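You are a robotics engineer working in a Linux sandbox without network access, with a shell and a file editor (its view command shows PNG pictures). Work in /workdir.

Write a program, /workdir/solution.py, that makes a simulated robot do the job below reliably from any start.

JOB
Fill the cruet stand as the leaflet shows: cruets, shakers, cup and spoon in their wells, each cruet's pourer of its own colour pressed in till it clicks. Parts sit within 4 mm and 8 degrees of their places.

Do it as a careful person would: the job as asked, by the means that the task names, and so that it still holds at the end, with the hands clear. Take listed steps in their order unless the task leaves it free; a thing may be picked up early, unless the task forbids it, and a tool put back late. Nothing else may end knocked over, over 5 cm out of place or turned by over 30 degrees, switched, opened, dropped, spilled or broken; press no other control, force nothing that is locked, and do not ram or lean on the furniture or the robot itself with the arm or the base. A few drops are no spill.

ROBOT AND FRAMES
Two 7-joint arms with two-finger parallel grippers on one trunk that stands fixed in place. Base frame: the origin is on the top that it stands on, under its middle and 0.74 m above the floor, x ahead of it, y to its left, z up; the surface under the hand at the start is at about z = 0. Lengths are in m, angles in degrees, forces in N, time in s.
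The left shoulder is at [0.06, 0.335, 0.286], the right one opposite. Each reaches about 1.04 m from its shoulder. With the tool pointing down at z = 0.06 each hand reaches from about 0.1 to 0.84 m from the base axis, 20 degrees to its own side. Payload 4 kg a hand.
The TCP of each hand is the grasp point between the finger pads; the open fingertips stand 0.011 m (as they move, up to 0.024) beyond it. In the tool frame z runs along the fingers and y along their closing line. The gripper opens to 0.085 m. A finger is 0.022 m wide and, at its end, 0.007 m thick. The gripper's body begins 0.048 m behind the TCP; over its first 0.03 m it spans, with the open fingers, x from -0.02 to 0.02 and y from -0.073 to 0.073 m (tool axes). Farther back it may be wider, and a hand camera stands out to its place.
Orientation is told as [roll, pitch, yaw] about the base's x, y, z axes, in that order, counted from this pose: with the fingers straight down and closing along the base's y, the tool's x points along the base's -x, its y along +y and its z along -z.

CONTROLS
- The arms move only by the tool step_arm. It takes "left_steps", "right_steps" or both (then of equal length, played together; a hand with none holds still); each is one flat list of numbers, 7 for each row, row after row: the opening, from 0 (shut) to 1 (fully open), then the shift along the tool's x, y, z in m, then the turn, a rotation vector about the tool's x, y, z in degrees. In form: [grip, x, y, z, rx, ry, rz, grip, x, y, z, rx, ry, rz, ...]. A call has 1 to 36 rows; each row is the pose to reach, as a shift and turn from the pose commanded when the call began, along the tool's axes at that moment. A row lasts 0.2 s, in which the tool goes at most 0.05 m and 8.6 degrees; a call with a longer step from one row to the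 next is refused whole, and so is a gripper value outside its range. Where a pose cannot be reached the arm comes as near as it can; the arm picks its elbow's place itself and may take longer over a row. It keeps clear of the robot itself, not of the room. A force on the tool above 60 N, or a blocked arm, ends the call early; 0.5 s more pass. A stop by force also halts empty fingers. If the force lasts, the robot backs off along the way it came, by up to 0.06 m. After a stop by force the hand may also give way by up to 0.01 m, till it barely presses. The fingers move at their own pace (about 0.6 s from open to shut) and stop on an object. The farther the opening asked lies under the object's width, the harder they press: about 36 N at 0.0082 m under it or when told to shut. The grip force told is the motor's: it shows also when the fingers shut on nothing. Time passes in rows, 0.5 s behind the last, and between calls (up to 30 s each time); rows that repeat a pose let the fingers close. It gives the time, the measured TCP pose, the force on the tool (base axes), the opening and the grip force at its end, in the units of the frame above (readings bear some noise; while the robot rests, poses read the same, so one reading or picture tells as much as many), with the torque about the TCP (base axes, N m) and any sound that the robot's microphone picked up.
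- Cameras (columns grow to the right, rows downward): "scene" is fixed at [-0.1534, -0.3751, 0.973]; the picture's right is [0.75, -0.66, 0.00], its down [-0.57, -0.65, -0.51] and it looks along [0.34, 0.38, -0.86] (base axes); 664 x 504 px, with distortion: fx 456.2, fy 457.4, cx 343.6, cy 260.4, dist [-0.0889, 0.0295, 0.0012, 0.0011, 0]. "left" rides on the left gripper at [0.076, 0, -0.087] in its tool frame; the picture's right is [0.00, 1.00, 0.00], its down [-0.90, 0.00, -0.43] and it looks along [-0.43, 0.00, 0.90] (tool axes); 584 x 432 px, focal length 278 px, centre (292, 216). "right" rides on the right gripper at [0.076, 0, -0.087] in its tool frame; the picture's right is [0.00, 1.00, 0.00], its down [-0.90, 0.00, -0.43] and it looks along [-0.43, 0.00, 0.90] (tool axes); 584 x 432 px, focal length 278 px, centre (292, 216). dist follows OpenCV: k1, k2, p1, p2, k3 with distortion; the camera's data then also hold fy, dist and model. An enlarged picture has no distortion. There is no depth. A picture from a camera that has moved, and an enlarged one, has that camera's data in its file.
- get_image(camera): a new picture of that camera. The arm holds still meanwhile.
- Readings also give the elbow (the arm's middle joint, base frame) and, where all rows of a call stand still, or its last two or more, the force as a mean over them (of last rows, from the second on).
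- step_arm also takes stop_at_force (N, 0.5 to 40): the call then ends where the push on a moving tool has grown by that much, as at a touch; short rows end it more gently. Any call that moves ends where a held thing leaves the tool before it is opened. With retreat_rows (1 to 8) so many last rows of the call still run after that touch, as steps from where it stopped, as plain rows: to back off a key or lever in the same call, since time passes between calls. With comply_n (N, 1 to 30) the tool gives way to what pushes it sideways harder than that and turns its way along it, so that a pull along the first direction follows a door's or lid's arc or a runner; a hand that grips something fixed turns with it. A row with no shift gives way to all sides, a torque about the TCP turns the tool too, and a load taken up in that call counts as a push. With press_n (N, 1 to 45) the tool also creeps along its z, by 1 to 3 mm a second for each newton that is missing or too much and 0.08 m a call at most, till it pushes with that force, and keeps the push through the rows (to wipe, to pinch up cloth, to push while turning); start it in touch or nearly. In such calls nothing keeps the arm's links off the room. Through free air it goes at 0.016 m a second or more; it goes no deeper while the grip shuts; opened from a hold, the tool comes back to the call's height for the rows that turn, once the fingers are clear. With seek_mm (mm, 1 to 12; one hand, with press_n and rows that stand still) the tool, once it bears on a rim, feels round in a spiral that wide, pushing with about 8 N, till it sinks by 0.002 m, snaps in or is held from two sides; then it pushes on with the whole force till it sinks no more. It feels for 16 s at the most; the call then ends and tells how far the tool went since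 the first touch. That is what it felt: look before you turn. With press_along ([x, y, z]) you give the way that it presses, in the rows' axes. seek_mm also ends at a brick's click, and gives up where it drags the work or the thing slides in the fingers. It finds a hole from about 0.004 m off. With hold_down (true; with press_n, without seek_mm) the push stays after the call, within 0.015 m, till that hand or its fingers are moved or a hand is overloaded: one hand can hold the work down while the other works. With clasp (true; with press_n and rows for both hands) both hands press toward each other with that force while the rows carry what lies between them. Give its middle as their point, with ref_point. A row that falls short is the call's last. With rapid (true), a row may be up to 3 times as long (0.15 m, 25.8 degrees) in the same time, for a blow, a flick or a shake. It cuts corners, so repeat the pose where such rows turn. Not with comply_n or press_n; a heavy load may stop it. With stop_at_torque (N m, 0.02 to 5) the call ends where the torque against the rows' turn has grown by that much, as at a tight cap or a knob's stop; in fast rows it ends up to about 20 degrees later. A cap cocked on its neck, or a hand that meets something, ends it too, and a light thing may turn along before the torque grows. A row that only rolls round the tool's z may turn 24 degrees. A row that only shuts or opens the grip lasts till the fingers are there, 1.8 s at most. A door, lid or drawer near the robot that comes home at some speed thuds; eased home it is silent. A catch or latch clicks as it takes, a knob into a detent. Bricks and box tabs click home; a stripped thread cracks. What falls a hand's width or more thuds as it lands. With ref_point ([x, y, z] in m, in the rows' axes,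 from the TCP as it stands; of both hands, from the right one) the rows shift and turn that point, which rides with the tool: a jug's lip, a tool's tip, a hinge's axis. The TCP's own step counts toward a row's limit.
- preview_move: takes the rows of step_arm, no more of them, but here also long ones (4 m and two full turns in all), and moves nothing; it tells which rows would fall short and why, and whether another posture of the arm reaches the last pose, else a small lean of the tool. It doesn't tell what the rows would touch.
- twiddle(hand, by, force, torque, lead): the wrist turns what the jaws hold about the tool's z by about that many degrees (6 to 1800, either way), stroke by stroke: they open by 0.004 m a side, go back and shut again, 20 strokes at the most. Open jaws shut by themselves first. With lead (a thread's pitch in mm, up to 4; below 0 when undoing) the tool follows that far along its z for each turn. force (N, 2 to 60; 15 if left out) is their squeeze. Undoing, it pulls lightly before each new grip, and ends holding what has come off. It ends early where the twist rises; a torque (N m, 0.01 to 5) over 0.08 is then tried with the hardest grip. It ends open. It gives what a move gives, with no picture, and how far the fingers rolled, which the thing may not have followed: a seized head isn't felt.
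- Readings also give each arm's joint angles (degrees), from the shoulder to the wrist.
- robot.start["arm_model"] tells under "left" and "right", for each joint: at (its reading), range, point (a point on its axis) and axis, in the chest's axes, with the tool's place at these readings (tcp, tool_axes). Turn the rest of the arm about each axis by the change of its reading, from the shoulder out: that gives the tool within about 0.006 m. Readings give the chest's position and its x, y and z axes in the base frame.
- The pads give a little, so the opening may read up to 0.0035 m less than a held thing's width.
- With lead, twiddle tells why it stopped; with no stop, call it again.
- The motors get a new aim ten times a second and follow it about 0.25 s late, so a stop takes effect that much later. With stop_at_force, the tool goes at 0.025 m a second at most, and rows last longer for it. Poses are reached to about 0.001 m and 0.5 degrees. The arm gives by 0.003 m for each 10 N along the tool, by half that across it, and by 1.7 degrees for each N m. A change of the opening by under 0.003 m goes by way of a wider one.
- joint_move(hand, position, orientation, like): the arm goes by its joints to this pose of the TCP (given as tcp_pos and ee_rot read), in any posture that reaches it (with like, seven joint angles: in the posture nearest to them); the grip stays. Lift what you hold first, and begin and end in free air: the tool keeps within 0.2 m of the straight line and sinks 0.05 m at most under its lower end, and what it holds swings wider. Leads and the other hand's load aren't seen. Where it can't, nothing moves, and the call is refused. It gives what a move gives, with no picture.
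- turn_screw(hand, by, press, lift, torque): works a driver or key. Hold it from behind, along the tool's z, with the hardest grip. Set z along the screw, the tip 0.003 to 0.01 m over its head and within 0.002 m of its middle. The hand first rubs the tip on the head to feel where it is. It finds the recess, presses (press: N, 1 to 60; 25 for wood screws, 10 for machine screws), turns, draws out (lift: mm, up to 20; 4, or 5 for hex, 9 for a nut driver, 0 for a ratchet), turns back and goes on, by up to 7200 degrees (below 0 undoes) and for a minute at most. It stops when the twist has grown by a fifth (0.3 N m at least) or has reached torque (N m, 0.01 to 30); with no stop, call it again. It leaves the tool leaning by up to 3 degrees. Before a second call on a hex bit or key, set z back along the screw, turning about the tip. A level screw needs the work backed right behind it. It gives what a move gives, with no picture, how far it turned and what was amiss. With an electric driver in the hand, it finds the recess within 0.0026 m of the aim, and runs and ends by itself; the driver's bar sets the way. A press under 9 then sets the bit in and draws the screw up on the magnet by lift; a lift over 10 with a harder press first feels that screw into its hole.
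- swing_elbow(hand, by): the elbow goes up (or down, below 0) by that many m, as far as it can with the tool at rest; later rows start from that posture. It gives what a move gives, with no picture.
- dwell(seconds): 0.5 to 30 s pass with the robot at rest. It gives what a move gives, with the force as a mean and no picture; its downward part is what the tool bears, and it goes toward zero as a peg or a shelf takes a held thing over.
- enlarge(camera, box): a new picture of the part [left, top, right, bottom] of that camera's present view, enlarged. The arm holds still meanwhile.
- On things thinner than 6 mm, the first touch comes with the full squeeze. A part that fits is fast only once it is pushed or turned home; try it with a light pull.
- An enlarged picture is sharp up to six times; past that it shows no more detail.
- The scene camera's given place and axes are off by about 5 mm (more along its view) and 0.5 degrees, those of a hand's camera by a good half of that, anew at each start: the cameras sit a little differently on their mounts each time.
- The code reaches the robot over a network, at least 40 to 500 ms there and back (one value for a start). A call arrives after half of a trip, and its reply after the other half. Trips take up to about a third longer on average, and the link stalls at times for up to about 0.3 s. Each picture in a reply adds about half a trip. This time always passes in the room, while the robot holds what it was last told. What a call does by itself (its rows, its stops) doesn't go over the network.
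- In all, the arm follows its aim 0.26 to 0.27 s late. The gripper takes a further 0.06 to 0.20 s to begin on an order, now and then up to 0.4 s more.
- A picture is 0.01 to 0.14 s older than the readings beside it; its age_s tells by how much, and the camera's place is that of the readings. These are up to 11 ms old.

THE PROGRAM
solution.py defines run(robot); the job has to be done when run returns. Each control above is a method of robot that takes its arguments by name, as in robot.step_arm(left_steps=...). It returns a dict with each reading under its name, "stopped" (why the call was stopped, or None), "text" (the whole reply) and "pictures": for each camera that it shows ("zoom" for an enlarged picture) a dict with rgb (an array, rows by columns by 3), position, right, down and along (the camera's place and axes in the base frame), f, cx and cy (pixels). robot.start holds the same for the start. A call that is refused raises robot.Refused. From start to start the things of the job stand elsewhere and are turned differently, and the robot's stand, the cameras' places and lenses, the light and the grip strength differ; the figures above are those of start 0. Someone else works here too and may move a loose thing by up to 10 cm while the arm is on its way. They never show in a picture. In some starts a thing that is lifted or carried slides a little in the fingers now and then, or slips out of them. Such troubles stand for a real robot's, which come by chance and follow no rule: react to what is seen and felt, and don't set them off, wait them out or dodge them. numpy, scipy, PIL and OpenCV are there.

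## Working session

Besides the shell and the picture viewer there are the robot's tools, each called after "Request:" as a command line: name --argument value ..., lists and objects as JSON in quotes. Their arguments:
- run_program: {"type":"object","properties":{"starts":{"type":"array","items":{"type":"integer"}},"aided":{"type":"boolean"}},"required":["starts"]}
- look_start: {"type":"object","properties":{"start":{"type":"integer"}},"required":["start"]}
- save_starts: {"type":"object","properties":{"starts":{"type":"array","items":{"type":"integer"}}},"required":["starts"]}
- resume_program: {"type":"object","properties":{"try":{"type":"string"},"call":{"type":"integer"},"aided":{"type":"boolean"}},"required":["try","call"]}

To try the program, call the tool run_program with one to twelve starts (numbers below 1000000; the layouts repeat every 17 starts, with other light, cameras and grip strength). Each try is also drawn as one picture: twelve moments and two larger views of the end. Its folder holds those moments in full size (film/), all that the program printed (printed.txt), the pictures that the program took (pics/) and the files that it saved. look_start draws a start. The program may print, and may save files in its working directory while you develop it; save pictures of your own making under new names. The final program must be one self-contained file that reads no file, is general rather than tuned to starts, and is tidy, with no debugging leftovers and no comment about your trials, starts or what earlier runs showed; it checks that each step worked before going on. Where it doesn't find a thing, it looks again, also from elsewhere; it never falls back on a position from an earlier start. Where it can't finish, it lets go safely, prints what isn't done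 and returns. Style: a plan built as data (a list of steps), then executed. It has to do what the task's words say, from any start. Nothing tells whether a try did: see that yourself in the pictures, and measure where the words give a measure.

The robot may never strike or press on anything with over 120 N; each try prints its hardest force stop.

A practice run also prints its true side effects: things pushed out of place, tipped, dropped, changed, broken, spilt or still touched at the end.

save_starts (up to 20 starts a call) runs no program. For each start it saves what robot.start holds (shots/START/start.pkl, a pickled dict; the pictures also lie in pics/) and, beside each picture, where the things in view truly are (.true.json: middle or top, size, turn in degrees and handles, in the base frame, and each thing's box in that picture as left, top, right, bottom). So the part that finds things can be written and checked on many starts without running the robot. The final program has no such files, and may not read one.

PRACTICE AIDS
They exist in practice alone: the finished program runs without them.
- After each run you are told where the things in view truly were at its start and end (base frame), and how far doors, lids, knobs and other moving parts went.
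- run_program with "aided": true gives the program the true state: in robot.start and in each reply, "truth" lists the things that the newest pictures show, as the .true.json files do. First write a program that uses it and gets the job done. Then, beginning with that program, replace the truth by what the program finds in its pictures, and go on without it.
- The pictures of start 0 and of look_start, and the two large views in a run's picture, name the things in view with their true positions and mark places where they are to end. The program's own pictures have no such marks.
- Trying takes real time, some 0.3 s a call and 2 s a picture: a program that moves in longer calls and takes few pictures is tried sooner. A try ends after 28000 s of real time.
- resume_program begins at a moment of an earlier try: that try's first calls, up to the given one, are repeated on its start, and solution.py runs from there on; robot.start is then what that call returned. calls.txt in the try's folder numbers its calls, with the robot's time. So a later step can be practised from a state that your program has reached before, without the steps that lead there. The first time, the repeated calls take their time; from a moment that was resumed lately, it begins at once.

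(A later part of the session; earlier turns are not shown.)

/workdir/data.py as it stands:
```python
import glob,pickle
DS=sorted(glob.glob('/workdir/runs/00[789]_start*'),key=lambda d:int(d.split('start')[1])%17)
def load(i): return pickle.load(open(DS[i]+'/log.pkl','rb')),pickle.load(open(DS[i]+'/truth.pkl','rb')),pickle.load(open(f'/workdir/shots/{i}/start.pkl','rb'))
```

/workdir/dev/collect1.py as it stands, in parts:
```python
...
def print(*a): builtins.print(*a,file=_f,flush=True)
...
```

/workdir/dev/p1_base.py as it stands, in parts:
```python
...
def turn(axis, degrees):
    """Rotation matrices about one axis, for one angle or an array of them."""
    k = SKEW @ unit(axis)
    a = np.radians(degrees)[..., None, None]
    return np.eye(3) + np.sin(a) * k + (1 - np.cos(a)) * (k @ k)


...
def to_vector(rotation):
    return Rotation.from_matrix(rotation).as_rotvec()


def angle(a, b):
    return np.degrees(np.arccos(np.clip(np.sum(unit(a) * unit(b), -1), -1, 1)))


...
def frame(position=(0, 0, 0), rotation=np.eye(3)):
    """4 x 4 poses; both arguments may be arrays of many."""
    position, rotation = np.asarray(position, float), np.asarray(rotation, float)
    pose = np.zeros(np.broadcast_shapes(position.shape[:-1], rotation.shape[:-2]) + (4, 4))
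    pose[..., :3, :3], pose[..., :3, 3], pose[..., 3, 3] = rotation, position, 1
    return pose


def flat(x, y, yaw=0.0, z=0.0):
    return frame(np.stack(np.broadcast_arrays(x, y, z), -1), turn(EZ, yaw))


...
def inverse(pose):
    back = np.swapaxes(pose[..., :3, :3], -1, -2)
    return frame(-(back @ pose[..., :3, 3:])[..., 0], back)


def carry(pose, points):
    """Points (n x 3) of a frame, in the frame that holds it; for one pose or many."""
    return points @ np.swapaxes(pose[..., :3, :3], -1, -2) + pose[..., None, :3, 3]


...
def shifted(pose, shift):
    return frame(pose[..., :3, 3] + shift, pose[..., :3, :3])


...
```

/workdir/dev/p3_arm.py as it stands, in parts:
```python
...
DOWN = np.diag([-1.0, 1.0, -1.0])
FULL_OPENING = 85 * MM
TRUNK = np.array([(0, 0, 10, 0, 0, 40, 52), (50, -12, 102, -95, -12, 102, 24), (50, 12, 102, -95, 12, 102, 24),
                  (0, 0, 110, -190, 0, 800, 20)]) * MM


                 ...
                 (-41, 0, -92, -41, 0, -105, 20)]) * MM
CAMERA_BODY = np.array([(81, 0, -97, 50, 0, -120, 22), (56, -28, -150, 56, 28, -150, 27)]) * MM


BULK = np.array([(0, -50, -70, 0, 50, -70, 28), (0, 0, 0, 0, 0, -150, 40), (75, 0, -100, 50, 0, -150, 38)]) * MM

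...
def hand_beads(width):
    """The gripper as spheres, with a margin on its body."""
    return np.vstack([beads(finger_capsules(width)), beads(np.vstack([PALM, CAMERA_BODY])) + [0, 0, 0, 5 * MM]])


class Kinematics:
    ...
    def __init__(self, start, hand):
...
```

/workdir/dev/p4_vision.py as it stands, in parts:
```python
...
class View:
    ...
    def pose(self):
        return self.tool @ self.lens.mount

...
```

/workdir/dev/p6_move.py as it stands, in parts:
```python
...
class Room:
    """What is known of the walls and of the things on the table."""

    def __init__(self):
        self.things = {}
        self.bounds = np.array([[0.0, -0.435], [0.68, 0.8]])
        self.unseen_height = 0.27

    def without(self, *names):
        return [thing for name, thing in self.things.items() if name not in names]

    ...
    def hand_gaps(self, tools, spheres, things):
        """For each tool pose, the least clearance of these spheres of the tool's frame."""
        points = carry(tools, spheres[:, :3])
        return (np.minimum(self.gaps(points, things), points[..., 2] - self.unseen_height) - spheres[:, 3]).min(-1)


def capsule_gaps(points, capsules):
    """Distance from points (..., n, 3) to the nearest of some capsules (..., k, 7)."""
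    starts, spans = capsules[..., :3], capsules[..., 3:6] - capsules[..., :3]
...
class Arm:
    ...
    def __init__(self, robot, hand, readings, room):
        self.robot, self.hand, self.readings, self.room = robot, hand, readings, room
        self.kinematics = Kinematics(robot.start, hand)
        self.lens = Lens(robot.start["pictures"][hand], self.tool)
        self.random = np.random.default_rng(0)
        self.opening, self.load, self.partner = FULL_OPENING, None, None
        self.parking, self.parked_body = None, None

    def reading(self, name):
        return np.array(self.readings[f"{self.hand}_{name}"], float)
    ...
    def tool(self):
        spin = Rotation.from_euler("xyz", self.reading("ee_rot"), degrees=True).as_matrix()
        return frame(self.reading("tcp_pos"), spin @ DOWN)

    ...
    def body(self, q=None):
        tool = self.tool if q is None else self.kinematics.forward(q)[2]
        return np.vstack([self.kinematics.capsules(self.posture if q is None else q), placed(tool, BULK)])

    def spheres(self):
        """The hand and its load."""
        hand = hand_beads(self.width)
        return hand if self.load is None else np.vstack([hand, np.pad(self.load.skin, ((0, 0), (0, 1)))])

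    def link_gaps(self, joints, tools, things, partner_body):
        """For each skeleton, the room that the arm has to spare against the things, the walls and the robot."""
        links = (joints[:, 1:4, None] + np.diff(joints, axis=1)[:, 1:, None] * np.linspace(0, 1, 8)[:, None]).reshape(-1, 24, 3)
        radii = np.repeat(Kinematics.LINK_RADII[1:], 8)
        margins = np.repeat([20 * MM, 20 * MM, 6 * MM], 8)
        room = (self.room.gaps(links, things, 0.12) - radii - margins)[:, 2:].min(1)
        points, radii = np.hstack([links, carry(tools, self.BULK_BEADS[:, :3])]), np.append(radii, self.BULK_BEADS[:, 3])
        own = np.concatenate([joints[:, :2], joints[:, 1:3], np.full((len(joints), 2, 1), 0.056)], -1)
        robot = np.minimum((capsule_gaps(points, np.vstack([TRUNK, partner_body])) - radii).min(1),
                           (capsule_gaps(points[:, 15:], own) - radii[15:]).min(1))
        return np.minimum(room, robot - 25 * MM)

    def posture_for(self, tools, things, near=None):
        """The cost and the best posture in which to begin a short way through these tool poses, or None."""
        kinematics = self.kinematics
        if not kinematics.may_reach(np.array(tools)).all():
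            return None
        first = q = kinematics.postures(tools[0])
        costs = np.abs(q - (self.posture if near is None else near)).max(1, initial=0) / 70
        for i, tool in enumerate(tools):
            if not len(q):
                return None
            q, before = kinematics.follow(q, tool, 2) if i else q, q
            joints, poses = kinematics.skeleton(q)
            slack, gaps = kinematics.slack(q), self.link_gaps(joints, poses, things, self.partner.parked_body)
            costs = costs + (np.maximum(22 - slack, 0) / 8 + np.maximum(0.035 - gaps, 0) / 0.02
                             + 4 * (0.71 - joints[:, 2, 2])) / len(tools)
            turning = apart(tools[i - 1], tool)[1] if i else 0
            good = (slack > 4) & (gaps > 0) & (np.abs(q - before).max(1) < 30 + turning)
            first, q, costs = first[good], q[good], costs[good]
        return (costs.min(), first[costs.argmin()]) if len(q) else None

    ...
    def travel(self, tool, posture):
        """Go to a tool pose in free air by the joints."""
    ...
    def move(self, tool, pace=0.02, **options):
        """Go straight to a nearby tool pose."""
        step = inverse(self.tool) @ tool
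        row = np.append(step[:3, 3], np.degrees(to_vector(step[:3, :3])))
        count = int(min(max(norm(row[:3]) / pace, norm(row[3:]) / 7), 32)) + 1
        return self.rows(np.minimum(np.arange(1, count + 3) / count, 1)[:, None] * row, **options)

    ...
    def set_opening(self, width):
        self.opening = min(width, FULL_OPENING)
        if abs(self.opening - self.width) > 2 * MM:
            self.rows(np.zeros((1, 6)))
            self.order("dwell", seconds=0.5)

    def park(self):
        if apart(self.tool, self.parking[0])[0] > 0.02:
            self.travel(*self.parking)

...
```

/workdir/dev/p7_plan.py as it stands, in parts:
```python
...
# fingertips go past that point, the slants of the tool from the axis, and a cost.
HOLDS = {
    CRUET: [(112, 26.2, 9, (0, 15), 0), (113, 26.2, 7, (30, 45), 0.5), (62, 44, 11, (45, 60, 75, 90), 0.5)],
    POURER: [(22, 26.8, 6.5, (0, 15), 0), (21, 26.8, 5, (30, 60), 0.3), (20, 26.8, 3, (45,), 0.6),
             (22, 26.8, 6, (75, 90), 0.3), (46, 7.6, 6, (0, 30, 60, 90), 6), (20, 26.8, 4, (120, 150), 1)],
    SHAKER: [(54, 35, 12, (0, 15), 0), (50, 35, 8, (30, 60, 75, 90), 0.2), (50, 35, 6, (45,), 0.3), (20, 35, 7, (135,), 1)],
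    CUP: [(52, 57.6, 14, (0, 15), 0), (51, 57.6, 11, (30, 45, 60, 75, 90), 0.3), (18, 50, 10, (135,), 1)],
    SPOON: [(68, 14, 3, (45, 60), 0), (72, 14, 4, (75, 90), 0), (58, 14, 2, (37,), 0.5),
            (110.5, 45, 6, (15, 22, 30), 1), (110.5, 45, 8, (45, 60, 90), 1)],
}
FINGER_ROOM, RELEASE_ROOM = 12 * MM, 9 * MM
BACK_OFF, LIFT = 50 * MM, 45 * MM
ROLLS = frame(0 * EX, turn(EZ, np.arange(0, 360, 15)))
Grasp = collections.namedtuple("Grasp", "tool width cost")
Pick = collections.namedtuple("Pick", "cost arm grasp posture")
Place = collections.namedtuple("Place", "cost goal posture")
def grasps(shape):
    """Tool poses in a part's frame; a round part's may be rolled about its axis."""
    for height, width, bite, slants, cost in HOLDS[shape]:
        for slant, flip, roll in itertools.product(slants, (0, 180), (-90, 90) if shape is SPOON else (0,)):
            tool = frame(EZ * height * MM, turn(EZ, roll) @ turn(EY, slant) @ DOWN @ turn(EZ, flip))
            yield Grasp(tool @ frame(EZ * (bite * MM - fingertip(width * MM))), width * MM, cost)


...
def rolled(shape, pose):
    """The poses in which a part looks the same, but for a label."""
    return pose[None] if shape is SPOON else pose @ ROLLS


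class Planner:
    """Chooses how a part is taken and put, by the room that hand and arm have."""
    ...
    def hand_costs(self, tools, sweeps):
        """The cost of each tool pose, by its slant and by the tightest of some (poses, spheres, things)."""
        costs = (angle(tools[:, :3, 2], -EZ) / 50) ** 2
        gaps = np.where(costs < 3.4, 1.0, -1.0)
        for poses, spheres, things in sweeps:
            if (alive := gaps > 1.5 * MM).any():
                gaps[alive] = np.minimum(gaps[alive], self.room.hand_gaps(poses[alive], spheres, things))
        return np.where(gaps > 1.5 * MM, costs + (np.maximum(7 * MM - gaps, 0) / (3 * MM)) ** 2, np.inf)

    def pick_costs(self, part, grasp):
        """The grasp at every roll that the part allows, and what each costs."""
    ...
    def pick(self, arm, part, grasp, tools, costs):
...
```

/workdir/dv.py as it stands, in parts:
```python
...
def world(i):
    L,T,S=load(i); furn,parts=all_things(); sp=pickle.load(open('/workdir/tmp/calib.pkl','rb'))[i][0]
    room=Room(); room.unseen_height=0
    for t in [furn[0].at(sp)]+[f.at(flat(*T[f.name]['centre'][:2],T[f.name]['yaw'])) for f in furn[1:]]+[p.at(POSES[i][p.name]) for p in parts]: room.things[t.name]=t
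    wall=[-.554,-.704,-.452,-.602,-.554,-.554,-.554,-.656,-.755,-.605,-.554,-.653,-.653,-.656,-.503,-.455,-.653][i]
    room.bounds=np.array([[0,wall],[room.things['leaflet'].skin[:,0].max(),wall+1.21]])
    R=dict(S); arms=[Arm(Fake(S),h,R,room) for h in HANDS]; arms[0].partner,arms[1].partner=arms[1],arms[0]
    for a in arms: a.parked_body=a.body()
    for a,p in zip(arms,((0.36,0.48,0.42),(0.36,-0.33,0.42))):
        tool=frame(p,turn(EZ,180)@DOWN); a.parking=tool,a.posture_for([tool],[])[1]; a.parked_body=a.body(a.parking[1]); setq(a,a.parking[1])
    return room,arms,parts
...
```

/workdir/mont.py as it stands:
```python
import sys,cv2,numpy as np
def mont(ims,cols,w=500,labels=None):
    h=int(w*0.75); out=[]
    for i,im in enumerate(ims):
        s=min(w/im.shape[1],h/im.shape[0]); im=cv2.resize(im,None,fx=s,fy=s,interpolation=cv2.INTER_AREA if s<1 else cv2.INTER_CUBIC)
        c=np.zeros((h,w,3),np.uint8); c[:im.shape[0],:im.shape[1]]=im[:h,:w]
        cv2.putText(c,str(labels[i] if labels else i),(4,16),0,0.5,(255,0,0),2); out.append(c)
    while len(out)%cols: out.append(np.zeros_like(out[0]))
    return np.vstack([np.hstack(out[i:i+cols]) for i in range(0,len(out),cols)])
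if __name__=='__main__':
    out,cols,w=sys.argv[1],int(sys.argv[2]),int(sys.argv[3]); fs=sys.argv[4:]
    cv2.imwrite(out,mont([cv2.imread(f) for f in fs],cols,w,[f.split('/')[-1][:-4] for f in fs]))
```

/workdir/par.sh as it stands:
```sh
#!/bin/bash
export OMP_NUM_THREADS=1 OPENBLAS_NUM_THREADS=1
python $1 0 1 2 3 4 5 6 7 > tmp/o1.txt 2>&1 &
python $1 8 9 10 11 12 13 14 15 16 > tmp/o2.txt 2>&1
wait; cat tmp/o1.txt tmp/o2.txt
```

View /workdir/tmp/m.png

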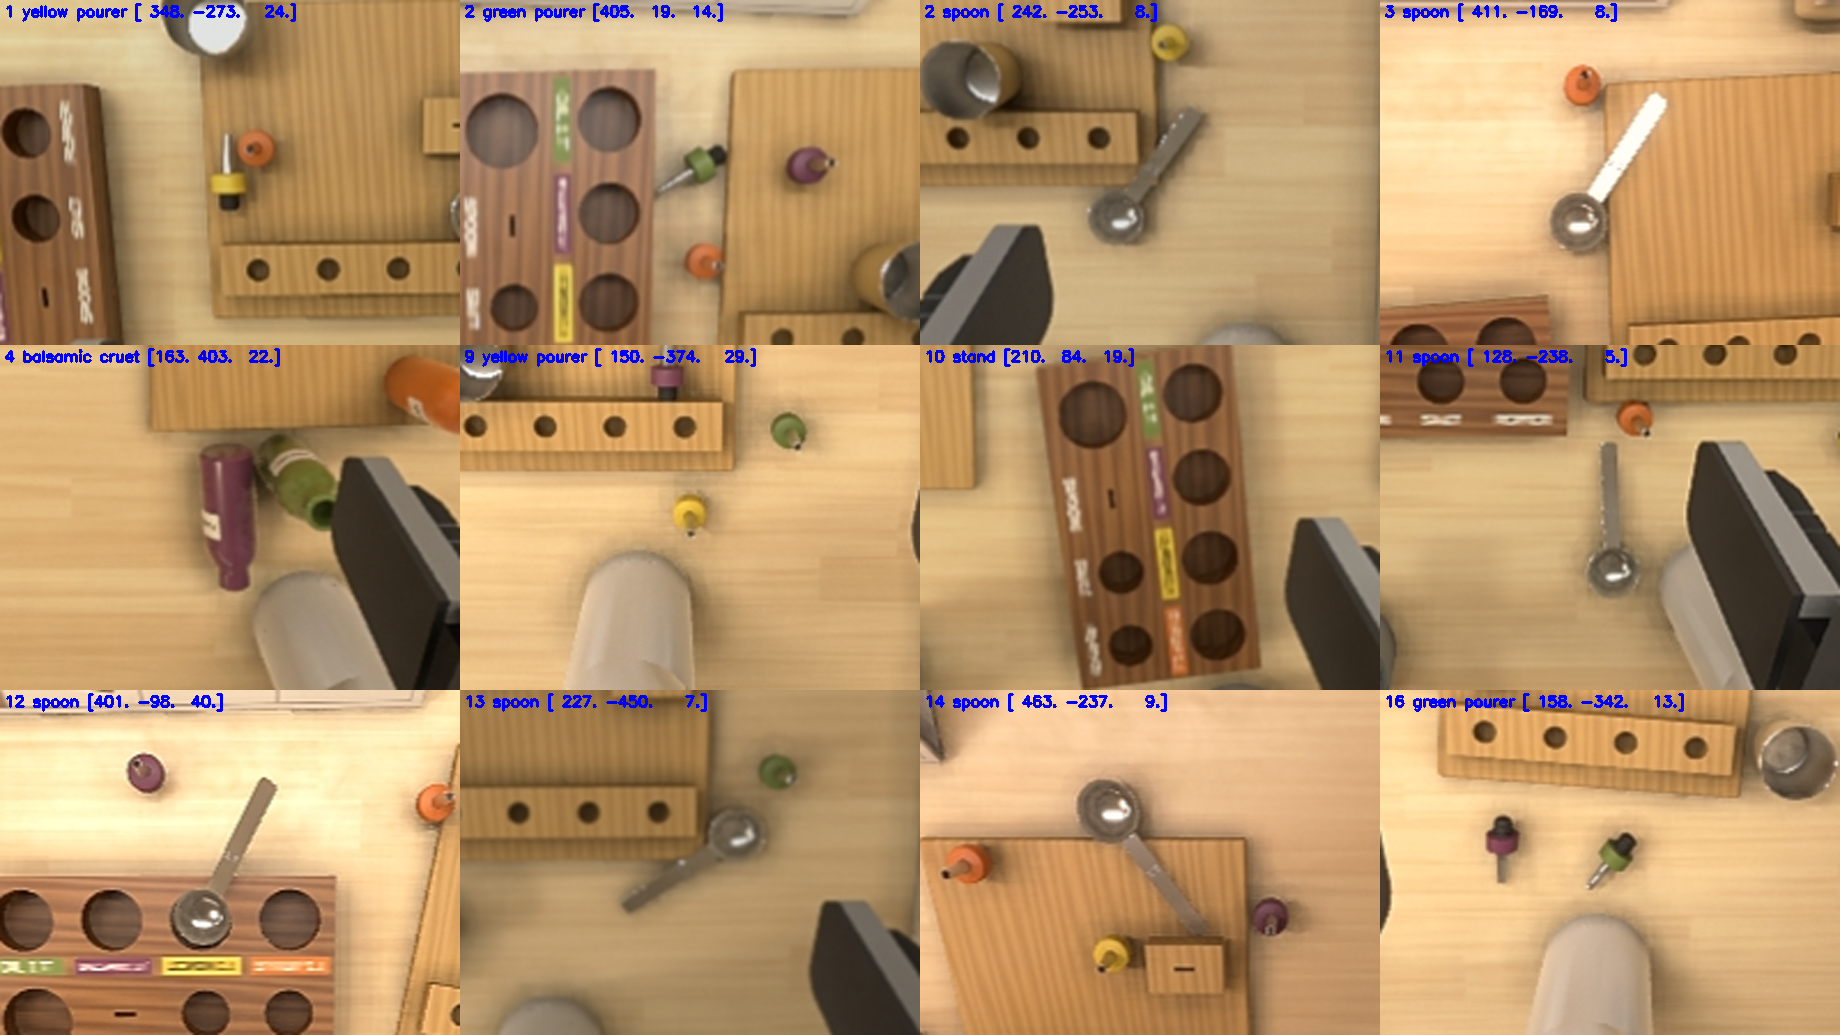

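```bash
cd /workdir && cat > t25.py <<'EOF'
from dv import *
cases=[(1,'yellow pourer'),(2,'green pourer'),(2,'spoon'),(3,'spoon'),(4,'balsamic cruet'),(9,'yellow pourer'),(11,'spoon'),(12,'spoon'),(13,'spoon'),(14,'spoon'),(16,'green pourer')]
for i,n in cases:
    room,arms,parts=world(i); pl=Planner(room,arms)
    for p in parts:
        if p.name==n: break
        if not (i==12): del room.things[p.name]
    part=room.things[n]; others=room.without(n)
    print('==',i,n,'axis',part.pose[:3,2],'origin',part.pose[:3,3]*1e3, 'y',part.pose[:3,1])
    res={}
    for g in grasps(part.shape):
        up=part.pose[2,:3]
        rolls=rolled(part.shape, flat(0,0,0 if part.shape is SPOON else np.degrees(np.arctan2(up[1],up[0]))))
        tools=part.pose@rolls@g.tool
        tools=tools[angle(tools[:,:3,2],-EZ)<92]
        if not len(tools): continue
        gaps=room.hand_gaps(tools,hand_beads(g.width+FINGER_ROOM),others)
        key=(round(angle(g.tool[:3,2],-EZ)),round(g.width*1e3))
        ok=np.isfinite(pl.pick_costs(part,g)[1])
        r=''
        if ok.any():
            for a in arms:
                pk=pl.pick(a,part,g,*pl.pick_costs(part,g))
                r+=a.hand[0]+('%.0f'%pk.cost if pk else '-')
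        res.setdefault(key,[]).append('%.1f%s'%(gaps.max()*1e3,r))
    print('  ',' '.join('%s:%s'%(k,','.join(v)) for k,v in res.items()))
EOF
python t25.py
```

```text
== 1 yellow pourer axis [ 1.   -0.01 -0.05] origin [ 319.34 -272.34   25.59] y [-0.05 -0.   -1.  ]
   (15, 27):-44.3,-31.0 (30, 27):-23.9,-24.5 (60, 27):-8.4,-6.0 (45, 27):-15.7,-9.5 (75, 27):-3.6,-3.6 (90, 27):1.2,1.2 (30, 8):-24.5,-20.2 (60, 8):-6.6,-8.4 (90, 8):-6.1,-6.1 (120, 27):4.5l-r-,4.5l-r- (150, 27):-3.3,-6.5
== 2 green pourer axis [-0.53  0.85 -0.04] origin [419.99  -5.82  14.57] y [ 0.02 -0.03 -1.  ]
   (15, 27):-52.2,-40.4 (30, 27):-41.3,-33.5 (60, 27):-3.1,-3.1 (45, 27):-30.3,-4.2 (75, 27):2.7l4r4,2.7l4r4 (90, 27):2.4l5r4,2.4l4r4 (30, 8):-31.6,-34.6 (60, 8):-5.6,-5.6 (90, 8):-2.9,-2.9 (120, 27):1.2,1.2 (150, 27):-7.5,-21.1
== 2 spoon axis [-0.8   0.6   0.04] origin [ 294.68 -292.2    12.42] y [-0.06 -0.01 -1.  ]
   (45, 14):-6.2,-6.2 (60, 14):-4.4,-4.4 (75, 14):-3.2,-3.2 (90, 14):-5.0,-5.0 (37, 14):-6.8,-6.8 (15, 45):-54.1,-15.4 (22, 45):-37.8,-1.4 (30, 45):-18.6,2.6l-r- (45, 45):1.1,1.1 (60, 45):1.2,1.2 (90, 45):-3.2,-3.2
== 3 spoon axis [-0.83  0.55  0.02] origin [ 464.94 -204.65   13.65] y [-0.02  0.01 -1.  ]
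   (45, 14):-20.6,-5.6 (60, 14):-3.8,-3.8 (75, 14):-2.7,-2.7 (90, 14):-1.0,-1.0 (37, 14):-22.6,-8.1 (15, 45):-57.1,-31.9 (22, 45):-40.8,-20.9 (30, 45):-35.7,-19.4 (45, 45):-25.0,-4.3 (60, 45):-3.2,-3.2 (90, 45):-2.4,-2.4
== 4 balsamic cruet axis [-1.  -0.1 -0. ] origin [222.16 408.53  22.44] y [ 0.  0. -1.]
   (0, 26):-32.6,-32.6 (15, 26):-40.6,-14.0 (30, 26):-15.2,10.0l-r- (45, 26):10.7l-r-,10.7l-r- (45, 44):8.8l-r-,8.8l-r- (60, 44):9.5l-r-,9.5l-r- (75, 44):10.9l-r-,10.9l-r- (90, 44):12.7l-r-,12.7l-r-
== 9 yellow pourer axis [ 0. -0.  1.] origin [ 149.98 -374.01    0.25] y [0. 1. 0.]
   (0, 27):16.3l-r-,16.3l-r- (15, 27):14.4l-r-,14.4l-r- (30, 27):13.0l-r-,13.0l-r- (60, 27):10.4l-r-,-17.9 (45, 27):11.9l-r-,11.9l-r- (75, 27):-13.8,-53.1 (90, 27):-43.6,-85.6 (0, 8):23.0l-r-,23.0l-r- (30, 8):23.0l-r-,23.0l-r- (60, 8):23.0l-r-,6.8l-r- (90, 8):-19.6,-61.5
== 11 spoon axis [-0.99 -0.05  0.17] origin [ 192.82 -234.75    1.36] y [-0.17  0.01 -0.99]
   (45, 14):4.5l-r-,4.5l-r- (60, 14):6.4l-r-,6.4l-r- (75, 14):8.1l-r-,8.1l-r- (90, 14):7.6l-r-,7.6l-r- (37, 14):2.7l-r-,2.7l-r- (15, 45):-34.2,2.1l-r- (22, 45):-17.4,8.3l-r- (30, 45):1.9l-r-,8.8l-r- (45, 45):8.6l-r-,8.6l-r- (60, 45):10.1l-r-,10.1l-r- (90, 45):11.4l-r-,11.4l-r-
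== 12 spoon axis [-0.85  0.46 -0.26] origin [ 454.08 -127.4    63.93] y [ 0.26 -0.07 -0.96]
   (45, 14):-31.0,-3.3 (60, 14):-1.9,-1.9 (75, 14):-2.1,-2.1 (90, 14):-0.3,-0.3 (37, 14):-44.3,-10.5 (15, 45):-73.8,-46.8 (22, 45):-59.6,-34.6 (30, 45):-42.1,-40.7 (45, 45):-26.7,-13.1 (60, 45):-12.5,-12.5 (90, 45):-11.6,-11.6
== 13 spoon axis [ 0.6  -0.79  0.1 ] origin [ 188.24 -397.25    6.72] y [-0.01 -0.14 -0.99]
   (45, 14):-7.8,-7.8 (60, 14):-5.9,-5.9 (75, 14):-5.1,-5.1 (90, 14):-4.1,-4.1 (37, 14):-9.0,-9.0 (15, 45):-43.8,-6.4 (22, 45):-27.2,1.1 (30, 45):-8.7,1.0 (45, 45):-0.6,-0.6 (60, 45):-0.3,-0.3 (90, 45):-3.6,-3.6
== 14 spoon axis [0.82 0.58 0.03] origin [ 410.35 -274.25   13.61] y [ 0.02  0.02 -1.  ]
   (45, 14):-5.1,-5.1 (60, 14):-3.4,-3.4 (75, 14):-2.3,-2.3 (90, 14):-1.0,-1.0 (37, 14):-5.9,-5.9 (15, 45):-56.2,-19.1 (22, 45):-39.9,-15.0 (30, 45):-33.8,-8.8 (45, 45):-23.8,-0.7 (60, 45):-8.8,-1.1 (90, 45):-1.7,-1.7
== 16 green pourer axis [-0.79  0.61 -0.03] origin [ 180.81 -360.09   13.61] y [ 0.02 -0.02 -1.  ]
   (0, 27):-44.4,-44.4 (15, 27):-52.2,-25.1 (30, 27):-26.7,2.1l-r- (60, 27):4.6l-r-,4.6l-r- (45, 27):4.5l-r-,4.5l-r- (75, 27):5.4l-r-,5.4l-r- (90, 27):7.4l-r-,7.4l-r- (0, 8):-45.1,-45.1 (30, 8):-27.6,0.4 (60, 8):2.1l-r-,2.1l-r- (90, 8):5.7l-r-,5.7l-r- (120, 27):5.8l-r-,5.8l-r- (150, 27):-21.2,-30.4
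```

```bash
cd /workdir && cat > build.sh <<'EOF'
#!/bin/bash
# build.sh [extra files]: concatenates the pieces into solution.py
cd /workdir; cat dev/p[0-9]_*.py "$@" > solution.py; python -c "import ast;ast.parse(open('solution.py').read())" && wc -l solution.py
EOF
chmod +x build.sh; python - <<'EOF'
from dv import *
room,arms,parts=world(10)
k=arms[0].kinematics; print(k.limits.T,k.upper,k.fore,k.hand,k.shoulder)
st=room.things['stand'].pose
for n,w in WELLS.items(): print(n,carry(st,np.array([[w[0],w[1],0]])*MM)*1e3)
print(arms[0].parking[1],arms[1].parking[1])
for i in range(17):
    S=load(i)[2]; print(i,np.round(S['pictures']['scene']['position'],2),S['chest position'],np.round(S['left_tcp_pos'],2),np.round(S['right_tcp_pos'],2),np.round(S['left_joint angles']),np.round(S['right_joint angles']))
EOF
```

```text
[[-175. -126. -175.    2. -175. -117. -175.]
 [ 175.  126.  175.  145.  175.  117.  175.]] 0.4208377060847966 0.31432283343339495 0.30949998250681077 [0.06 0.33 0.29]
oil cruet [[315.6  56.5   0. ]]
balsamic cruet [[249.23  47.36   0.  ]]
lemon cruet [[182.86  38.21   0.  ]]
syrup cruet [[116.48  29.06   0.  ]]
salt shaker [[170.55 109.19   0.  ]]
pepper shaker [[107.15 100.45   0.  ]]
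cup [[298.51 132.89   0.  ]]
[43.62  4.91 78.47 84.34 -4.82 94.66 34.42] [-89.08  -4.44 -80.44  86.09  -4.39  94.59   8.32]
0 [-0.15 -0.38  0.97] [-0.0001, 0.0, 0.2857] [0.44 0.15 0.34] [ 0.46 -0.29  0.31] [  2.  17. -32.  83.   9.  83. 145.] [-40.  29. -73.  89.  28.  83. 146.]
1 [-0.04  0.13  1.18] [0.0002, 0.0001, 0.2858] [ 0.54 -0.04  0.31] [ 0.39 -0.49  0.34] [ 36.  45.  -6.  40.   4.  95. 141.] [   8.    9.   40.   92.   -6.   81. -148.]
2 [0.03 0.04 1.11] [0.0, -0.0001, 0.2858] [0.51 0.36 0.26] [ 0.43 -0.16  0.31] [  32.   29.   57.   89.  -24.   75. -152.] [ -4.  19. -40.  87.  12.  78. 143.]
3 [0.08 0.12 1.11] [0.0, 0.0001, 0.2858] [0.54 0.08 0.35] [ 0.36 -0.28  0.33] [ 16.  34. -26.  54.  14.  94. 144.] [-109.  -42.  -64.  102.  -37.   98. -133.]
4 [-0.06 -0.03  1.15] [-0.0001, 0.0, 0.286] [0.44 0.12 0.31] [ 0.47 -0.27  0.34] [  2.  22. -38.  83.  14.  80. 139.] [-35.  29. -72.  82.  28.  88. 145.]
5 [0.01 0.86 0.76] [-0.0002, 0.0001, 0.2857] [0.4  0.22 0.33] [ 0.44 -0.15  0.33] [-19.  11. -44.  93.   8.  79. 154.] [ -4.  20. -43.  84.  13.  82. 141.]
6 [-0.84  2.    0.6 ] [-0.0, -0.0001, 0.2855] [0.37 0.08 0.33] [ 0.44 -0.32  0.36] [ 22.  13. -21.  88.   5.  80. 136.] [-49.  23. -74.  85.  22.  88. 156.]
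7 [0.02 0.02 1.13] [0.0001, -0.0, 0.2858] [0.46 0.01 0.36] [ 0.47 -0.38  0.3 ] [ 22.  31. -33.  59.  16.  94. 130.] [  44.   30.   80.   93.  -29.   82. -142.]
8 [0.04 0.04 1.14] [-0.0003, -0.0, 0.2858] [ 0.46 -0.05  0.37] [ 0.35 -0.53  0.36] [ 38.  35. -12.  46.   7. 100. 133.] [ -14.    5.   22.   92.   -2.   83. -143.]
9 [-0.09 -0.    0.8 ] [0.0001, 0.0001, 0.2859] [0.46 0.   0.36] [ 0.47 -0.47  0.34] [ 33.  29. -12.  58.   6.  93. 137.] [  18.   21.   55.   82.  -17.   86. -144.]
10 [-0.07 -0.17  1.09] [0.0, 0.0, 0.2857] [0.44 0.13 0.34] [ 0.45 -0.3   0.31] [  5.  19. -32.  80.  10.  84. 144.] [-45.  27. -73.  90.  26.  82. 150.]
11 [ 0.02 -0.17  1.15] [-0.0002, -0.0001, 0.2858] [0.46 0.02 0.38] [ 0.45 -0.43  0.37] [ 36.  27.  -4.  59.   2.  94. 141.] [  25.   16.   55.   82.  -13.   88. -151.]
12 [-0.09 -0.    0.81] [-0.0, -0.0, 0.2858] [0.46 0.04 0.36] [ 0.45 -0.3   0.37] [ 20.  28. -29.  64.  13.  91. 134.] [-45.  29. -82.  81.  29.  94. 147.]
13 [-0.32  1.57  0.46] [0.0002, 0.0002, 0.2859] [ 0.54 -0.08  0.32] [ 0.35 -0.5   0.25] [ 40.  50.  -1.  28.   1. 102. 140.] [   1.    8.   36.  109.   -6.   64. -143.]
14 [0.03 1.09 0.55] [-0.0, 0.0, 0.2858] [0.51 0.36 0.3 ] [ 0.45 -0.07  0.29] [  31.   26.   54.   83.  -21.   82. -156.] [ 21.  24. -19.  80.   8.  77. 140.]
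15 [ 0.01 -0.02  1.12] [-0.0001, 0.0, 0.2856] [0.42 0.18 0.33] [ 0.36 -0.1   0.35] [-20.  20. -59.  88.  17.  82. 140.] [ 17.  10. -24.  88.   4.  82. 139.]
16 [-0.51  0.93  1.53] [-0.0, -0.0, 0.2858] [0.46 0.02 0.37] [ 0.47 -0.39  0.33] [ 36.  28.  -4.  58.   2.  94. 141.] [  39.   24.   71.   86.  -23.   85. -148.]
```

View /workdir/shots/9/pics/000_scene.png

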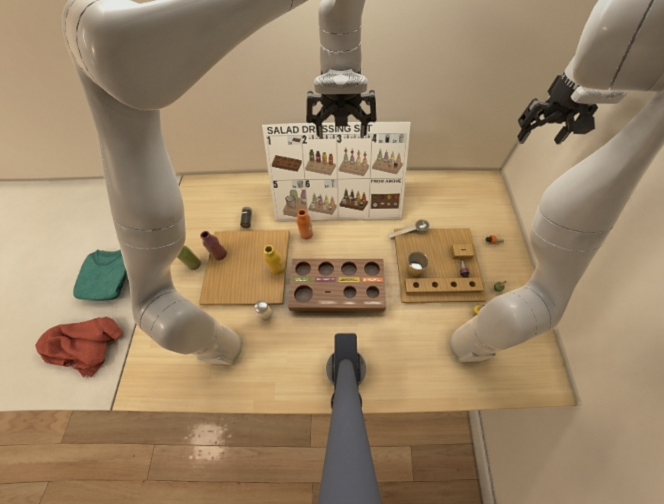

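```bash
cd /workdir && cat > dev/x_margin.py <<'EOF'


def run(robot):
    room = Room(); room.unseen_height = 0.16
    R = dict(robot.start)
    arms = [Arm(robot, h, R, room) for h in HANDS]; L, Rt = arms
    L.partner, Rt.partner = Rt, L
    for a in arms: a.parked_body = a.body()
    for a in arms: a.move(shifted(a.tool, EZ * (0.40 - a.tool[2, 3])), pace=0.03)
    for a, p in zip(arms, ((0.40, 0.40, 0.56), (0.40, -0.32, 0.56))):
        tool = frame(p, turn(EY, -25) @ turn(EZ, 180) @ DOWN)
        a.parking = tool, a.posture_for([tool], [])[1]; a.parked_body = a.body(a.parking[1])
    for a in arms[::-1]:
        a.park(); print('park', a.hand, np.round(a.parking[1]), a.posture, R['clock'])
    def probe(a, tool, stops, tag):
        a.travel(tool, a.posture_for([tool], [])[1])
        rows = []
        for s in stops:
            st = inverse(a.tool) @ s
            rows += [a.opening / FULL_OPENING, *st[:3, 3], *np.degrees(to_vector(st[:3, :3]))]
        r = robot.preview_move(**{a.hand + '_steps': [float(x) for x in rows]})
        print(tag, R['clock'], r['text'][:700])
    for a in arms: a.set_opening(0.039)
    # left hand towards the right arm's foot, upright, then leaning away
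    for lean, yaw in ((0, 180), (30, 180), (30, 0)):
        spin = turn(EY, lean) @ turn(EZ, yaw) @ DOWN
        probe(L, frame((0.27, -0.30, 0.25), spin), [frame((0.27, -0.335, 0.03), spin)] + [frame((0.06 + d, -0.335, 0.03), spin) for d in np.arange(0.18, 0.04, -0.01)], 'foot other %d %d' % (lean, yaw))
    # towards the trunk
    for lean, yaw in ((0, 180), (0, 90), (15, 180)):
        spin = turn(EY, lean) @ turn(EZ, yaw) @ DOWN
        probe(L, frame((0.22, 0.0, 0.25), spin), [frame((0.22, 0.0, 0.126), spin)] + [frame((d, 0.0, 0.126), spin) for d in np.arange(0.18, 0.04, -0.01)], 'trunk %d %d' % (lean, yaw))
    spin = turn(EY, 15) @ turn(EZ, 180) @ DOWN
    probe(L, frame((0.22, 0.0, 0.25), spin), [frame((0.22, 0.0, 0.03), spin)] + [frame((d, 0.0, 0.03), spin) for d in np.arange(0.18, 0.04, -0.01)], 'trunk low')
    for lean, yaw in ((30, 180), (45, 180), (45, 0)):
        spin = turn(EY, lean) @ turn(EZ, yaw) @ DOWN
        probe(L, frame((0.30, 0.335, 0.22), spin), [frame((0.30, 0.335, 0.03), spin)] + [frame((0.06 + d, 0.335, 0.03), spin) for d in np.arange(0.18, 0.04, -0.01)], 'own foot %d %d' % (lean, yaw))
EOF
./build.sh dev/x_margin.py
```

```text
1357 solution.py
```

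Request:
run_program --starts '[0]'

```text
start 0: the program crashed; ended at 42 s after 21 calls; force stops 0; side effects: none; picture: runs/012_start0/film.png
truly, at the start (base frame, m): cruet stand middle [0.322, 0.069, 0.019], turned -93.0 degrees; oil cruet middle [0.457, 0.24, 0.071], turned 36.0 degrees; balsamic cruet middle [0.39, 0.538, 0.059], turned 90.0 degrees; lemon cruet middle [0.2, 0.432, 0.059], turned 11.0 degrees; syrup cruet middle [0.262, 0.269, 0.071], turned -105.0 degrees; steel mixing cup middle [0.193, -0.181, 0.028], turned -32.0 degrees; steel tablespoon middle [0.288, -0.117, 0.024], turned 104.0 degrees; salt shaker middle [0.306, 0.335, 0.047], turned 127.0 degrees; pepper shaker middle [0.181, 0.206, 0.035], turned -59.0 degrees; green pourer middle [0.205, -0.346, 0.029], turned 59.0 degrees; purple pourer middle [0.488, -0.341, 0.041], turned -26.0 degrees; yellow pourer middle [0.2, -0.262, 0.029], turned 152.0 degrees; orange pourer middle [0.442, -0.252, 0.041], turned 15.0 degrees; drying board middle [0.372, -0.238, 0.018], turned -90.0 degrees; leaflet middle [0.62, 0.042, 0.133], turned -92.0 degrees; bamboo board middle [0.359, 0.361, 0.006], turned -90.0 degrees
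truly, at the end (base frame, m): cruet stand middle [0.322, 0.069, 0.019], turned -93.0 degrees; oil cruet middle [0.457, 0.24, 0.071], turned 36.0 degrees; balsamic cruet middle [0.39, 0.538, 0.059], turned 90.0 degrees; lemon cruet middle [0.2, 0.432, 0.059], turned 11.0 degrees; syrup cruet middle [0.262, 0.269, 0.071], turned -105.0 degrees; steel tablespoon middle [0.288, -0.117, 0.024], turned 104.0 degrees; salt shaker middle [0.306, 0.335, 0.047], turned 127.0 degrees; pepper shaker middle [0.181, 0.206, 0.035], turned -59.0 degrees; green pourer middle [0.205, -0.346, 0.029], turned 59.0 degrees; purple pourer middle [0.488, -0.341, 0.041], turned -26.0 degrees; orange pourer middle [0.442, -0.252, 0.041], turned 15.0 degrees; drying board middle [0.372, -0.238, 0.018], turned -90.0 degrees
park right [-65. -15. -41.  72. -19.  95.  17.] [-61.5 -14.1 -39.4  72.4 -17.6  94.2  16.2] 13.7
park left [-63. -10. -32.  71. -18.  94.  26.] [-63.2  -9.7 -31.7  71.5 -17.4  94.4  26.1] 23.6
foot other 0 180 41.3 left hand would fall short: row 10, 11, 12, 13, 14, 15 (row 10: the arm would meet the other arm; short by 0.012 m and 0.0 degrees; no clear posture reaches the last pose from here)
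Traceback (most recent call last):
  File "solution.py", line 1348, in run
    probe(L, frame((0.27, -0.30, 0.25), spin), [frame((0.27, -0.335, 0.03), spin)] + [frame((0.06 + d, -0.335, 0.03), spin) for d in np.arange(0.18, 0.04, -0.01)], 'foot other %d %d' % (lean, yaw))
    ~~~~~^^^^^^^^^^^^^^^^^^^^^^^^^^^^^^^^^^^^^^^^^^^^^^^^^^^^^^^^^^^^^^^^^^^^^^^^^^^^^^^^^^^^^^^^^^^^^^^^^^^^^^^^^^^^^^^^^^^^^^^^^^^^^^^^^^^^^^^^^^^^^^^^^^^^^^^^^^^^^^^^^^^^^^^^^^^^^^^^^^^^^^^^^^^^
  File "solution.py", line 1337, in probe
    a.travel(tool, a.posture_for([tool], [])[1])
                   ~~~~~~~~~~~~~~~~~~~~~~~~~^^^
TypeError: 'NoneType' object is not subscriptable
```

```bash
cd /workdir && python - <<'EOF'
s=open('dev/x_margin.py').read()
s=s.replace("""        a.travel(tool, a.posture_for([tool], [])[1])
""","""        for dz, dy in ((0, 0), (-0.04, 0.04), (0, 0.1), (0, 0.15)):
            t = shifted(tool, np.array([0, dy, dz])); f = a.posture_for([t], [])
            if f: break
        else:
            print(tag, 'no start'); return
        try: a.travel(t, f[1])
        except Mishap as m: print(tag, m); return
""").replace("((0, 180), (30, 180), (30, 0))","((15, 180), (30, 180), (30, 90), (30, 0))")
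open('dev/x_margin.py','w').write(s)
EOF
./build.sh dev/x_margin.py
```

```text
1363 solution.py
```

Request:
run_program --starts '[0]'

```text
start 0: the program ran to its end; ended at 108 s after 62 calls; force stops 0; side effects: none; picture: runs/013_start0/film.png
truly, at the start (base frame, m): cruet stand middle [0.322, 0.069, 0.019], turned -93.0 degrees; oil cruet middle [0.457, 0.24, 0.071], turned 36.0 degrees; balsamic cruet middle [0.39, 0.538, 0.059], turned 90.0 degrees; lemon cruet middle [0.2, 0.432, 0.059], turned 11.0 degrees; syrup cruet middle [0.262, 0.269, 0.071], turned -105.0 degrees; steel mixing cup middle [0.193, -0.181, 0.028], turned -32.0 degrees; steel tablespoon middle [0.288, -0.117, 0.024], turned 104.0 degrees; salt shaker middle [0.306, 0.335, 0.047], turned 127.0 degrees; pepper shaker middle [0.181, 0.206, 0.035], turned -59.0 degrees; green pourer middle [0.205, -0.346, 0.029], turned 59.0 degrees; purple pourer middle [0.488, -0.341, 0.041], turned -26.0 degrees; yellow pourer middle [0.2, -0.262, 0.029], turned 152.0 degrees; orange pourer middle [0.442, -0.252, 0.041], turned 15.0 degrees; drying board middle [0.372, -0.238, 0.018], turned -90.0 degrees; leaflet middle [0.62, 0.042, 0.133], turned -92.0 degrees; bamboo board middle [0.359, 0.361, 0.006], turned -90.0 degrees
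truly, at the end (base frame, m): cruet stand middle [0.322, 0.069, 0.019], turned -93.0 degrees; oil cruet middle [0.457, 0.24, 0.071], turned 36.0 degrees; balsamic cruet middle [0.39, 0.538, 0.059], turned 90.0 degrees; lemon cruet middle [0.2, 0.432, 0.059], turned 11.0 degrees; syrup cruet middle [0.262, 0.269, 0.071], turned -105.0 degrees; steel tablespoon middle [0.288, -0.117, 0.024], turned 104.0 degrees; salt shaker middle [0.306, 0.335, 0.047], turned 127.0 degrees; pepper shaker middle [0.181, 0.206, 0.035], turned -59.0 degrees; green pourer middle [0.205, -0.346, 0.029], turned 59.0 degrees; purple pourer middle [0.488, -0.341, 0.041], turned -26.0 degrees; yellow pourer middle [0.2, -0.262, 0.029], turned 152.0 degrees; orange pourer middle [0.442, -0.252, 0.041], turned 15.0 degrees; bamboo board middle [0.359, 0.361, 0.006], turned -90.0 degrees; leaflet middle [0.62, 0.042, 0.133], turned -92.0 degrees
park right [-65. -15. -41.  72. -19.  95.  17.] [-61.5 -14.2 -39.3  72.5 -17.7  94.2  16.2] 13.7
park left [-63. -10. -32.  71. -18.  94.  26.] [-65.   -9.8 -32.5  71.5 -18.3  94.6  27. ] 23.6
foot other 15 180 37.6 left hand would fall short: row 12, 13, 14, 15 (row 12: the arm would meet the robot's body; short by 0.01 m and 0.0 degrees; no clear posture reaches the last pose from here)
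foot other 30 180 40.4 left hand would fall short: row 1, 2, 14, 15 (row 1: joint 4 at its end (1 is at the shoulder); short by 0.055 m and 0.0 degrees; no clear posture reaches the last pose from here)
foot other 30 90 49.0 left hand would fall short: row 1, 2, 11, 12, 13, 14, 15 (row 1: joint 4 at its end (1 is at the shoulder); short by 0.055 m and 0.0 degrees; no clear posture reaches the last pose from here)
foot other 30 0 56.7 left hand would fall short: row 1, 2, 12, 13, 14, 15 (row 1: joint 4 at its end (1 is at the shoulder); short by 0.055 m and 0.0 degrees; no clear posture reaches the last pose from here)
trunk 0 180 72.8 every row is in reach
trunk 0 90 79.4 left hand would fall short: row 15 (row 15: the arm would meet the robot's body; short by 0.012 m and 0.0 degrees; no clear posture reaches the last pose from here; it does with the tool turned by [-11.0, 11.0, 0.0] degrees about the base axes)
trunk 15 180 85.5 every row is in reach
trunk low 87.8 left hand would fall short: row 14, 15 (row 14: the arm would meet the robot's body; short by 0.004 m and 0.0 degrees; no clear posture reaches the last pose from here)
own foot 30 180 93.7 left hand would fall short: row 12, 13, 14, 15 (row 12: joint 3, 4 at its end (1 is at the shoulder); short by 0.01 m and 0.0 degrees; no clear posture reaches the last pose from here)
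own foot 45 180 96.7 left hand would fall short: row 14, 15 (row 14: the arm would meet the robot's body; short by 0.01 m and 0.0 degrees; no clear posture reaches the last pose from here)
own foot 45 0 107.4 left hand would fall short: row 14, 15 (row 14: the arm would meet the robot's body; short by 0.01 m and 0.0 degrees; no clear posture reaches the last pose from here)
```

```bash
cd /workdir
sed -n 1,131p dev/collect1.py | grep -n "view_pose" | head; df -h /workdir | tail -1; du -sh runs; ls runs/013_start0 runs/013_start0/pics | head -30; head -5 runs/013_start0/calls.txt | cut -c1-200
python - <<'EOF'
import re
p='/workdir/dev/p3_arm.py'; s=open(p).read()
s=s.replace("""TRUNK = np.array([(0, 0, 10, 0, 0, 40, 52), (50, -12, 102, -95, -12, 102, 24), (50, 12, 102, -95, 12, 102, 24),
                  (0, 0, 110, -190, 0, 800, 20)]) * MM
""","""TRUNK = np.array([(0, 0, 10, 0, 0, 40, 52), (50, -6, 102, -95, -6, 102, 22), (50, 6, 102, -95, 6, 102, 22),
                  (0, 0, 110, -190, 0, 800, 20)]) * MM
""")
s=s.replace("""CAMERA_BODY = np.array([(81, 0, -97, 50, 0, -120, 22), (56, -28, -150, 56, 28, -150, 27)]) * MM


BULK""","""CAMERA_BODY = np.array([(81, 0, -97, 50, 0, -120, 22), (56, -28, -150, 56, 28, -150, 27)]) * MM
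BULK""")
open(p,'w').write(s)

p='/workdir/dev/p6_move.py'; s=open(p).read()
s=s.replace("""    def __init__(self):
        self.things = {}
""","""    def __init__(self):
        self.things, self.fixtures = {}, TRUNK
""")
s=s.replace("""        points = carry(tools, spheres[:, :3])
        return (np.minimum(self.gaps(points, things), points[..., 2] - self.unseen_height) - spheres[:, 3]).min(-1)
""","""        points = carry(tools, spheres[:, :3])
        gaps = np.minimum(self.gaps(points, things), points[..., 2] - self.unseen_height)
        if points[..., 0].min() < 0.2:
            gaps = np.minimum(gaps, capsule_gaps(points, self.fixtures) - 9 * MM)
        return (gaps - spheres[:, 3]).min(-1)
""")
a=s.index("        points, radii = np.hstack([links, carry(tools, self.BULK_BEADS"); b=s.index("    def posture_for")
s=s[:a]+"""        points, radii = np.hstack([links, carry(tools, self.BULK_BEADS[:, :3])]), np.append(radii, self.BULK_BEADS[:, 3])
        upper_arm = np.concatenate([joints[:, 1:2], joints[:, 2:3], np.full((len(joints), 1, 1), radii[0])], -1)
        return np.minimum.reduce([room, (capsule_gaps(points, partner_body[1:]) - radii).min(1) - 25 * MM,
                                  (capsule_gaps(points[:, 15:], upper_arm) - radii[15:]).min(1) - 20 * MM,
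                                  (capsule_gaps(links, self.room.fixtures) - radii[:24])[:, 3:].min(1) - 12 * MM])

"""+s[b:]
s=s.replace("""        self.parking, self.parked_body = None, None
""","""        self.parking, self.parked_body = None, None
        room.fixtures = np.vstack([room.fixtures, self.body()[:1]])
""")
open(p,'w').write(s)

p='/workdir/dev/p7_plan.py'; s=open(p).read()
a=s.index("HOLDS = {"); b=s.index("FINGER_ROOM,")
s=s[:a]+"""HOLDS = {
    CRUET: [(112, 26.2, 9, (0,), 0), (112, 26.2, 9, (15,), 1.5), (113, 26.2, 7, (30, 45), 2),
            (62, 44, 11, (45, 60, 75, 90), 1.5)],
    POURER: [(22, 26.8, 6.5, (0, 15), 0), (21, 26.8, 5, (30, 60), 0.3), (20, 26.8, 3, (45,), 0.6),
             (22, 26.8, 6, (75, 90), 0.3), (22, 26.8, 3, (60, 90), 2), (46, 7.6, 5, (0, 30, 60, 90), 7),
             (20, 26.8, 4, (120, 150), 1)],
    SHAKER: [(54, 35, 12, (0, 15), 0), (50, 35, 8, (30, 60, 75, 90), 0.2), (50, 35, 6, (45,), 0.3),
             (25, 35, 6, (90,), 1.5), (20, 35, 7, (135,), 1)],
    CUP: [(52, 57.6, 14, (0, 15), 0), (51, 57.6, 11, (30, 45, 60, 75, 90), 0.3), (18, 50, 10, (135,), 1)],
    SPOON: [(68, 14, 3, (45, 60), 0), (72, 14, 4, (75, 90), 0), (58, 14, 2, (37,), 0.5), (45, 14, 4, (75, 90), 1),
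            (74, 14, 1.8, (90,), 2), (45, 14, 1.8, (90,), 3),
            (110.5, 45, 6, (15, 22, 30), 1), (110.5, 45, 8, (45, 60, 90), 1), (110.5, 45, 3.5, (45, 60, 75, 90), 2.5)],
}
"""+s[b:]
s=s.replace("""            if (alive := gaps > 1.5 * MM).any():""","""            if (alive := gaps > 0).any():""")
s=s.replace("""        return np.where(gaps > 1.5 * MM, costs + (np.maximum(7 * MM - gaps, 0) / (3 * MM)) ** 2, np.inf)""",
"""        return np.where(gaps > 0, costs + (np.maximum(7 - gaps / MM, 0) / 3) ** 2 + 2 * np.maximum(2 - gaps / MM, 0), np.inf)""")
open(p,'w').write(s)
p='/workdir/dv.py'; s=open(p).read()
s=s.replace("""((0.36,0.48,0.42),(0.36,-0.33,0.42))):
        tool=frame(p,turn(EZ,180)@DOWN)""","""((0.40,0.40,0.56),(0.40,-0.32,0.56))):
        tool=frame(p,turn(EY,-25)@turn(EZ,180)@DOWN)""")
open(p,'w').write(s)
EOF
./par.sh t23.py | grep -o "^[0-9]* [0-9]*s\|[a-z_]* \*\*[^|]*\|[a-z_]* [lr][0-9/]* c1[0-9.]\{3,\}" | tr '\n' ';' | sed 's/;\([0-9]* [0-9]*s\)/\n\1/g'
```

```text
44:def view_pose(target,dist,az,elev,ahead=0):
115:        p,R=view_pose(c,0,az,el); return view(h,p,R,'survey')
121:            p,R=view_pose(c,dist,a,el,ahead=12); view(h,p,R,'stand')
126:                p,R=view_pose(c1,0.26,a,el,ahead=8)
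/dev/vda        252G  1.9G   80G   3% /
420M	runs
runs/013_start0:
calls.txt
film
film.png
pics
printed.txt
solution.py

runs/013_start0/pics:
000_left.json
000_left.png
000_right.json
000_right.png
000_scene.json
000_scene.png
1 1.4 s step_arm
2 3.1 s step_arm
3 6.2 s joint_move
4 9.4 s joint_move
5 12.6 s joint_move
0 6s;spo_ r90/45 c10.0
1 6s;yel_ r90/27 c14.1;spo_ **NO(pick ok) via#0 r90/14 c4.6 > r90/45 c12.9
2 6s;gre_ **NO(no pick tried) via#5 l90/27 c6.8 > l75/27 c6.1 ;pep_ **NO(no pick tried) via#6 l135/35 c11.3 > r75/35 c11.5 
3 5s;yel_ r90/8 c17.4;spo_ **NO(no pick tried) via#0 r90/14 c10.9 > l30/45 c7.4
4 6s;bal_ **NO(no pick tried) **FAIL ;gre_ r90/27 c11.4;sal_ **NO(no pick tried) via#5 l90/35 c3.2 > l45/35 c5.4 ;spo_ l75/14 c11.3
5 6s
6 6s;bal_ **NO(pick ok) via#5 l90/44 c4.4 > l60/44 c7.1 ;pur_ r90/27 c14.3;spo_ **NO(pick ok) via#0 l75/14 c8.5 > l45/45 c7.4
7 5s;bal_ **NO(no pick tried) via#1 l90/44 c10.1 > l0/26 c2.4 ;spo_ r37/14 c19.2
8 6s
9 5s
10 6s
11 7s;sal_ **NO(no pick tried) via#5 l135/35 c9.9 > l45/35 c5.6 ;spo_ **NO(no pick tried) via#5 l90/14 c5.8 > r37/14 c17.9
12 13s;oil_ **NO(no pick tried) via#0 l90/44 c10.3 > l0/26 c2.4 ;lem **NO(no pick tried) **FAIL (7s) ;spo_ **NO(no pick tried) **FAIL
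13 6s;lem_ **NO(pick ok) via#1 l90/44 c11.0 > r0/26 c3.4 ;spo_ **NO(no pick tried) via#0 r75/45 c10.8 > l37/14 c15.6
14 5s;sal_ **NO(no pick tried) via#5 l135/35 c7.3 > l45/35 c7.0 ;spo_ r75/45 c11.6
15 6s
16 6s;gre_ l90/27 c12.2;pur_ l90/27 c10.4;spo_ **NO(pick ok) via#0 r75/14 c3.6 > l45/45 c7.9;
```

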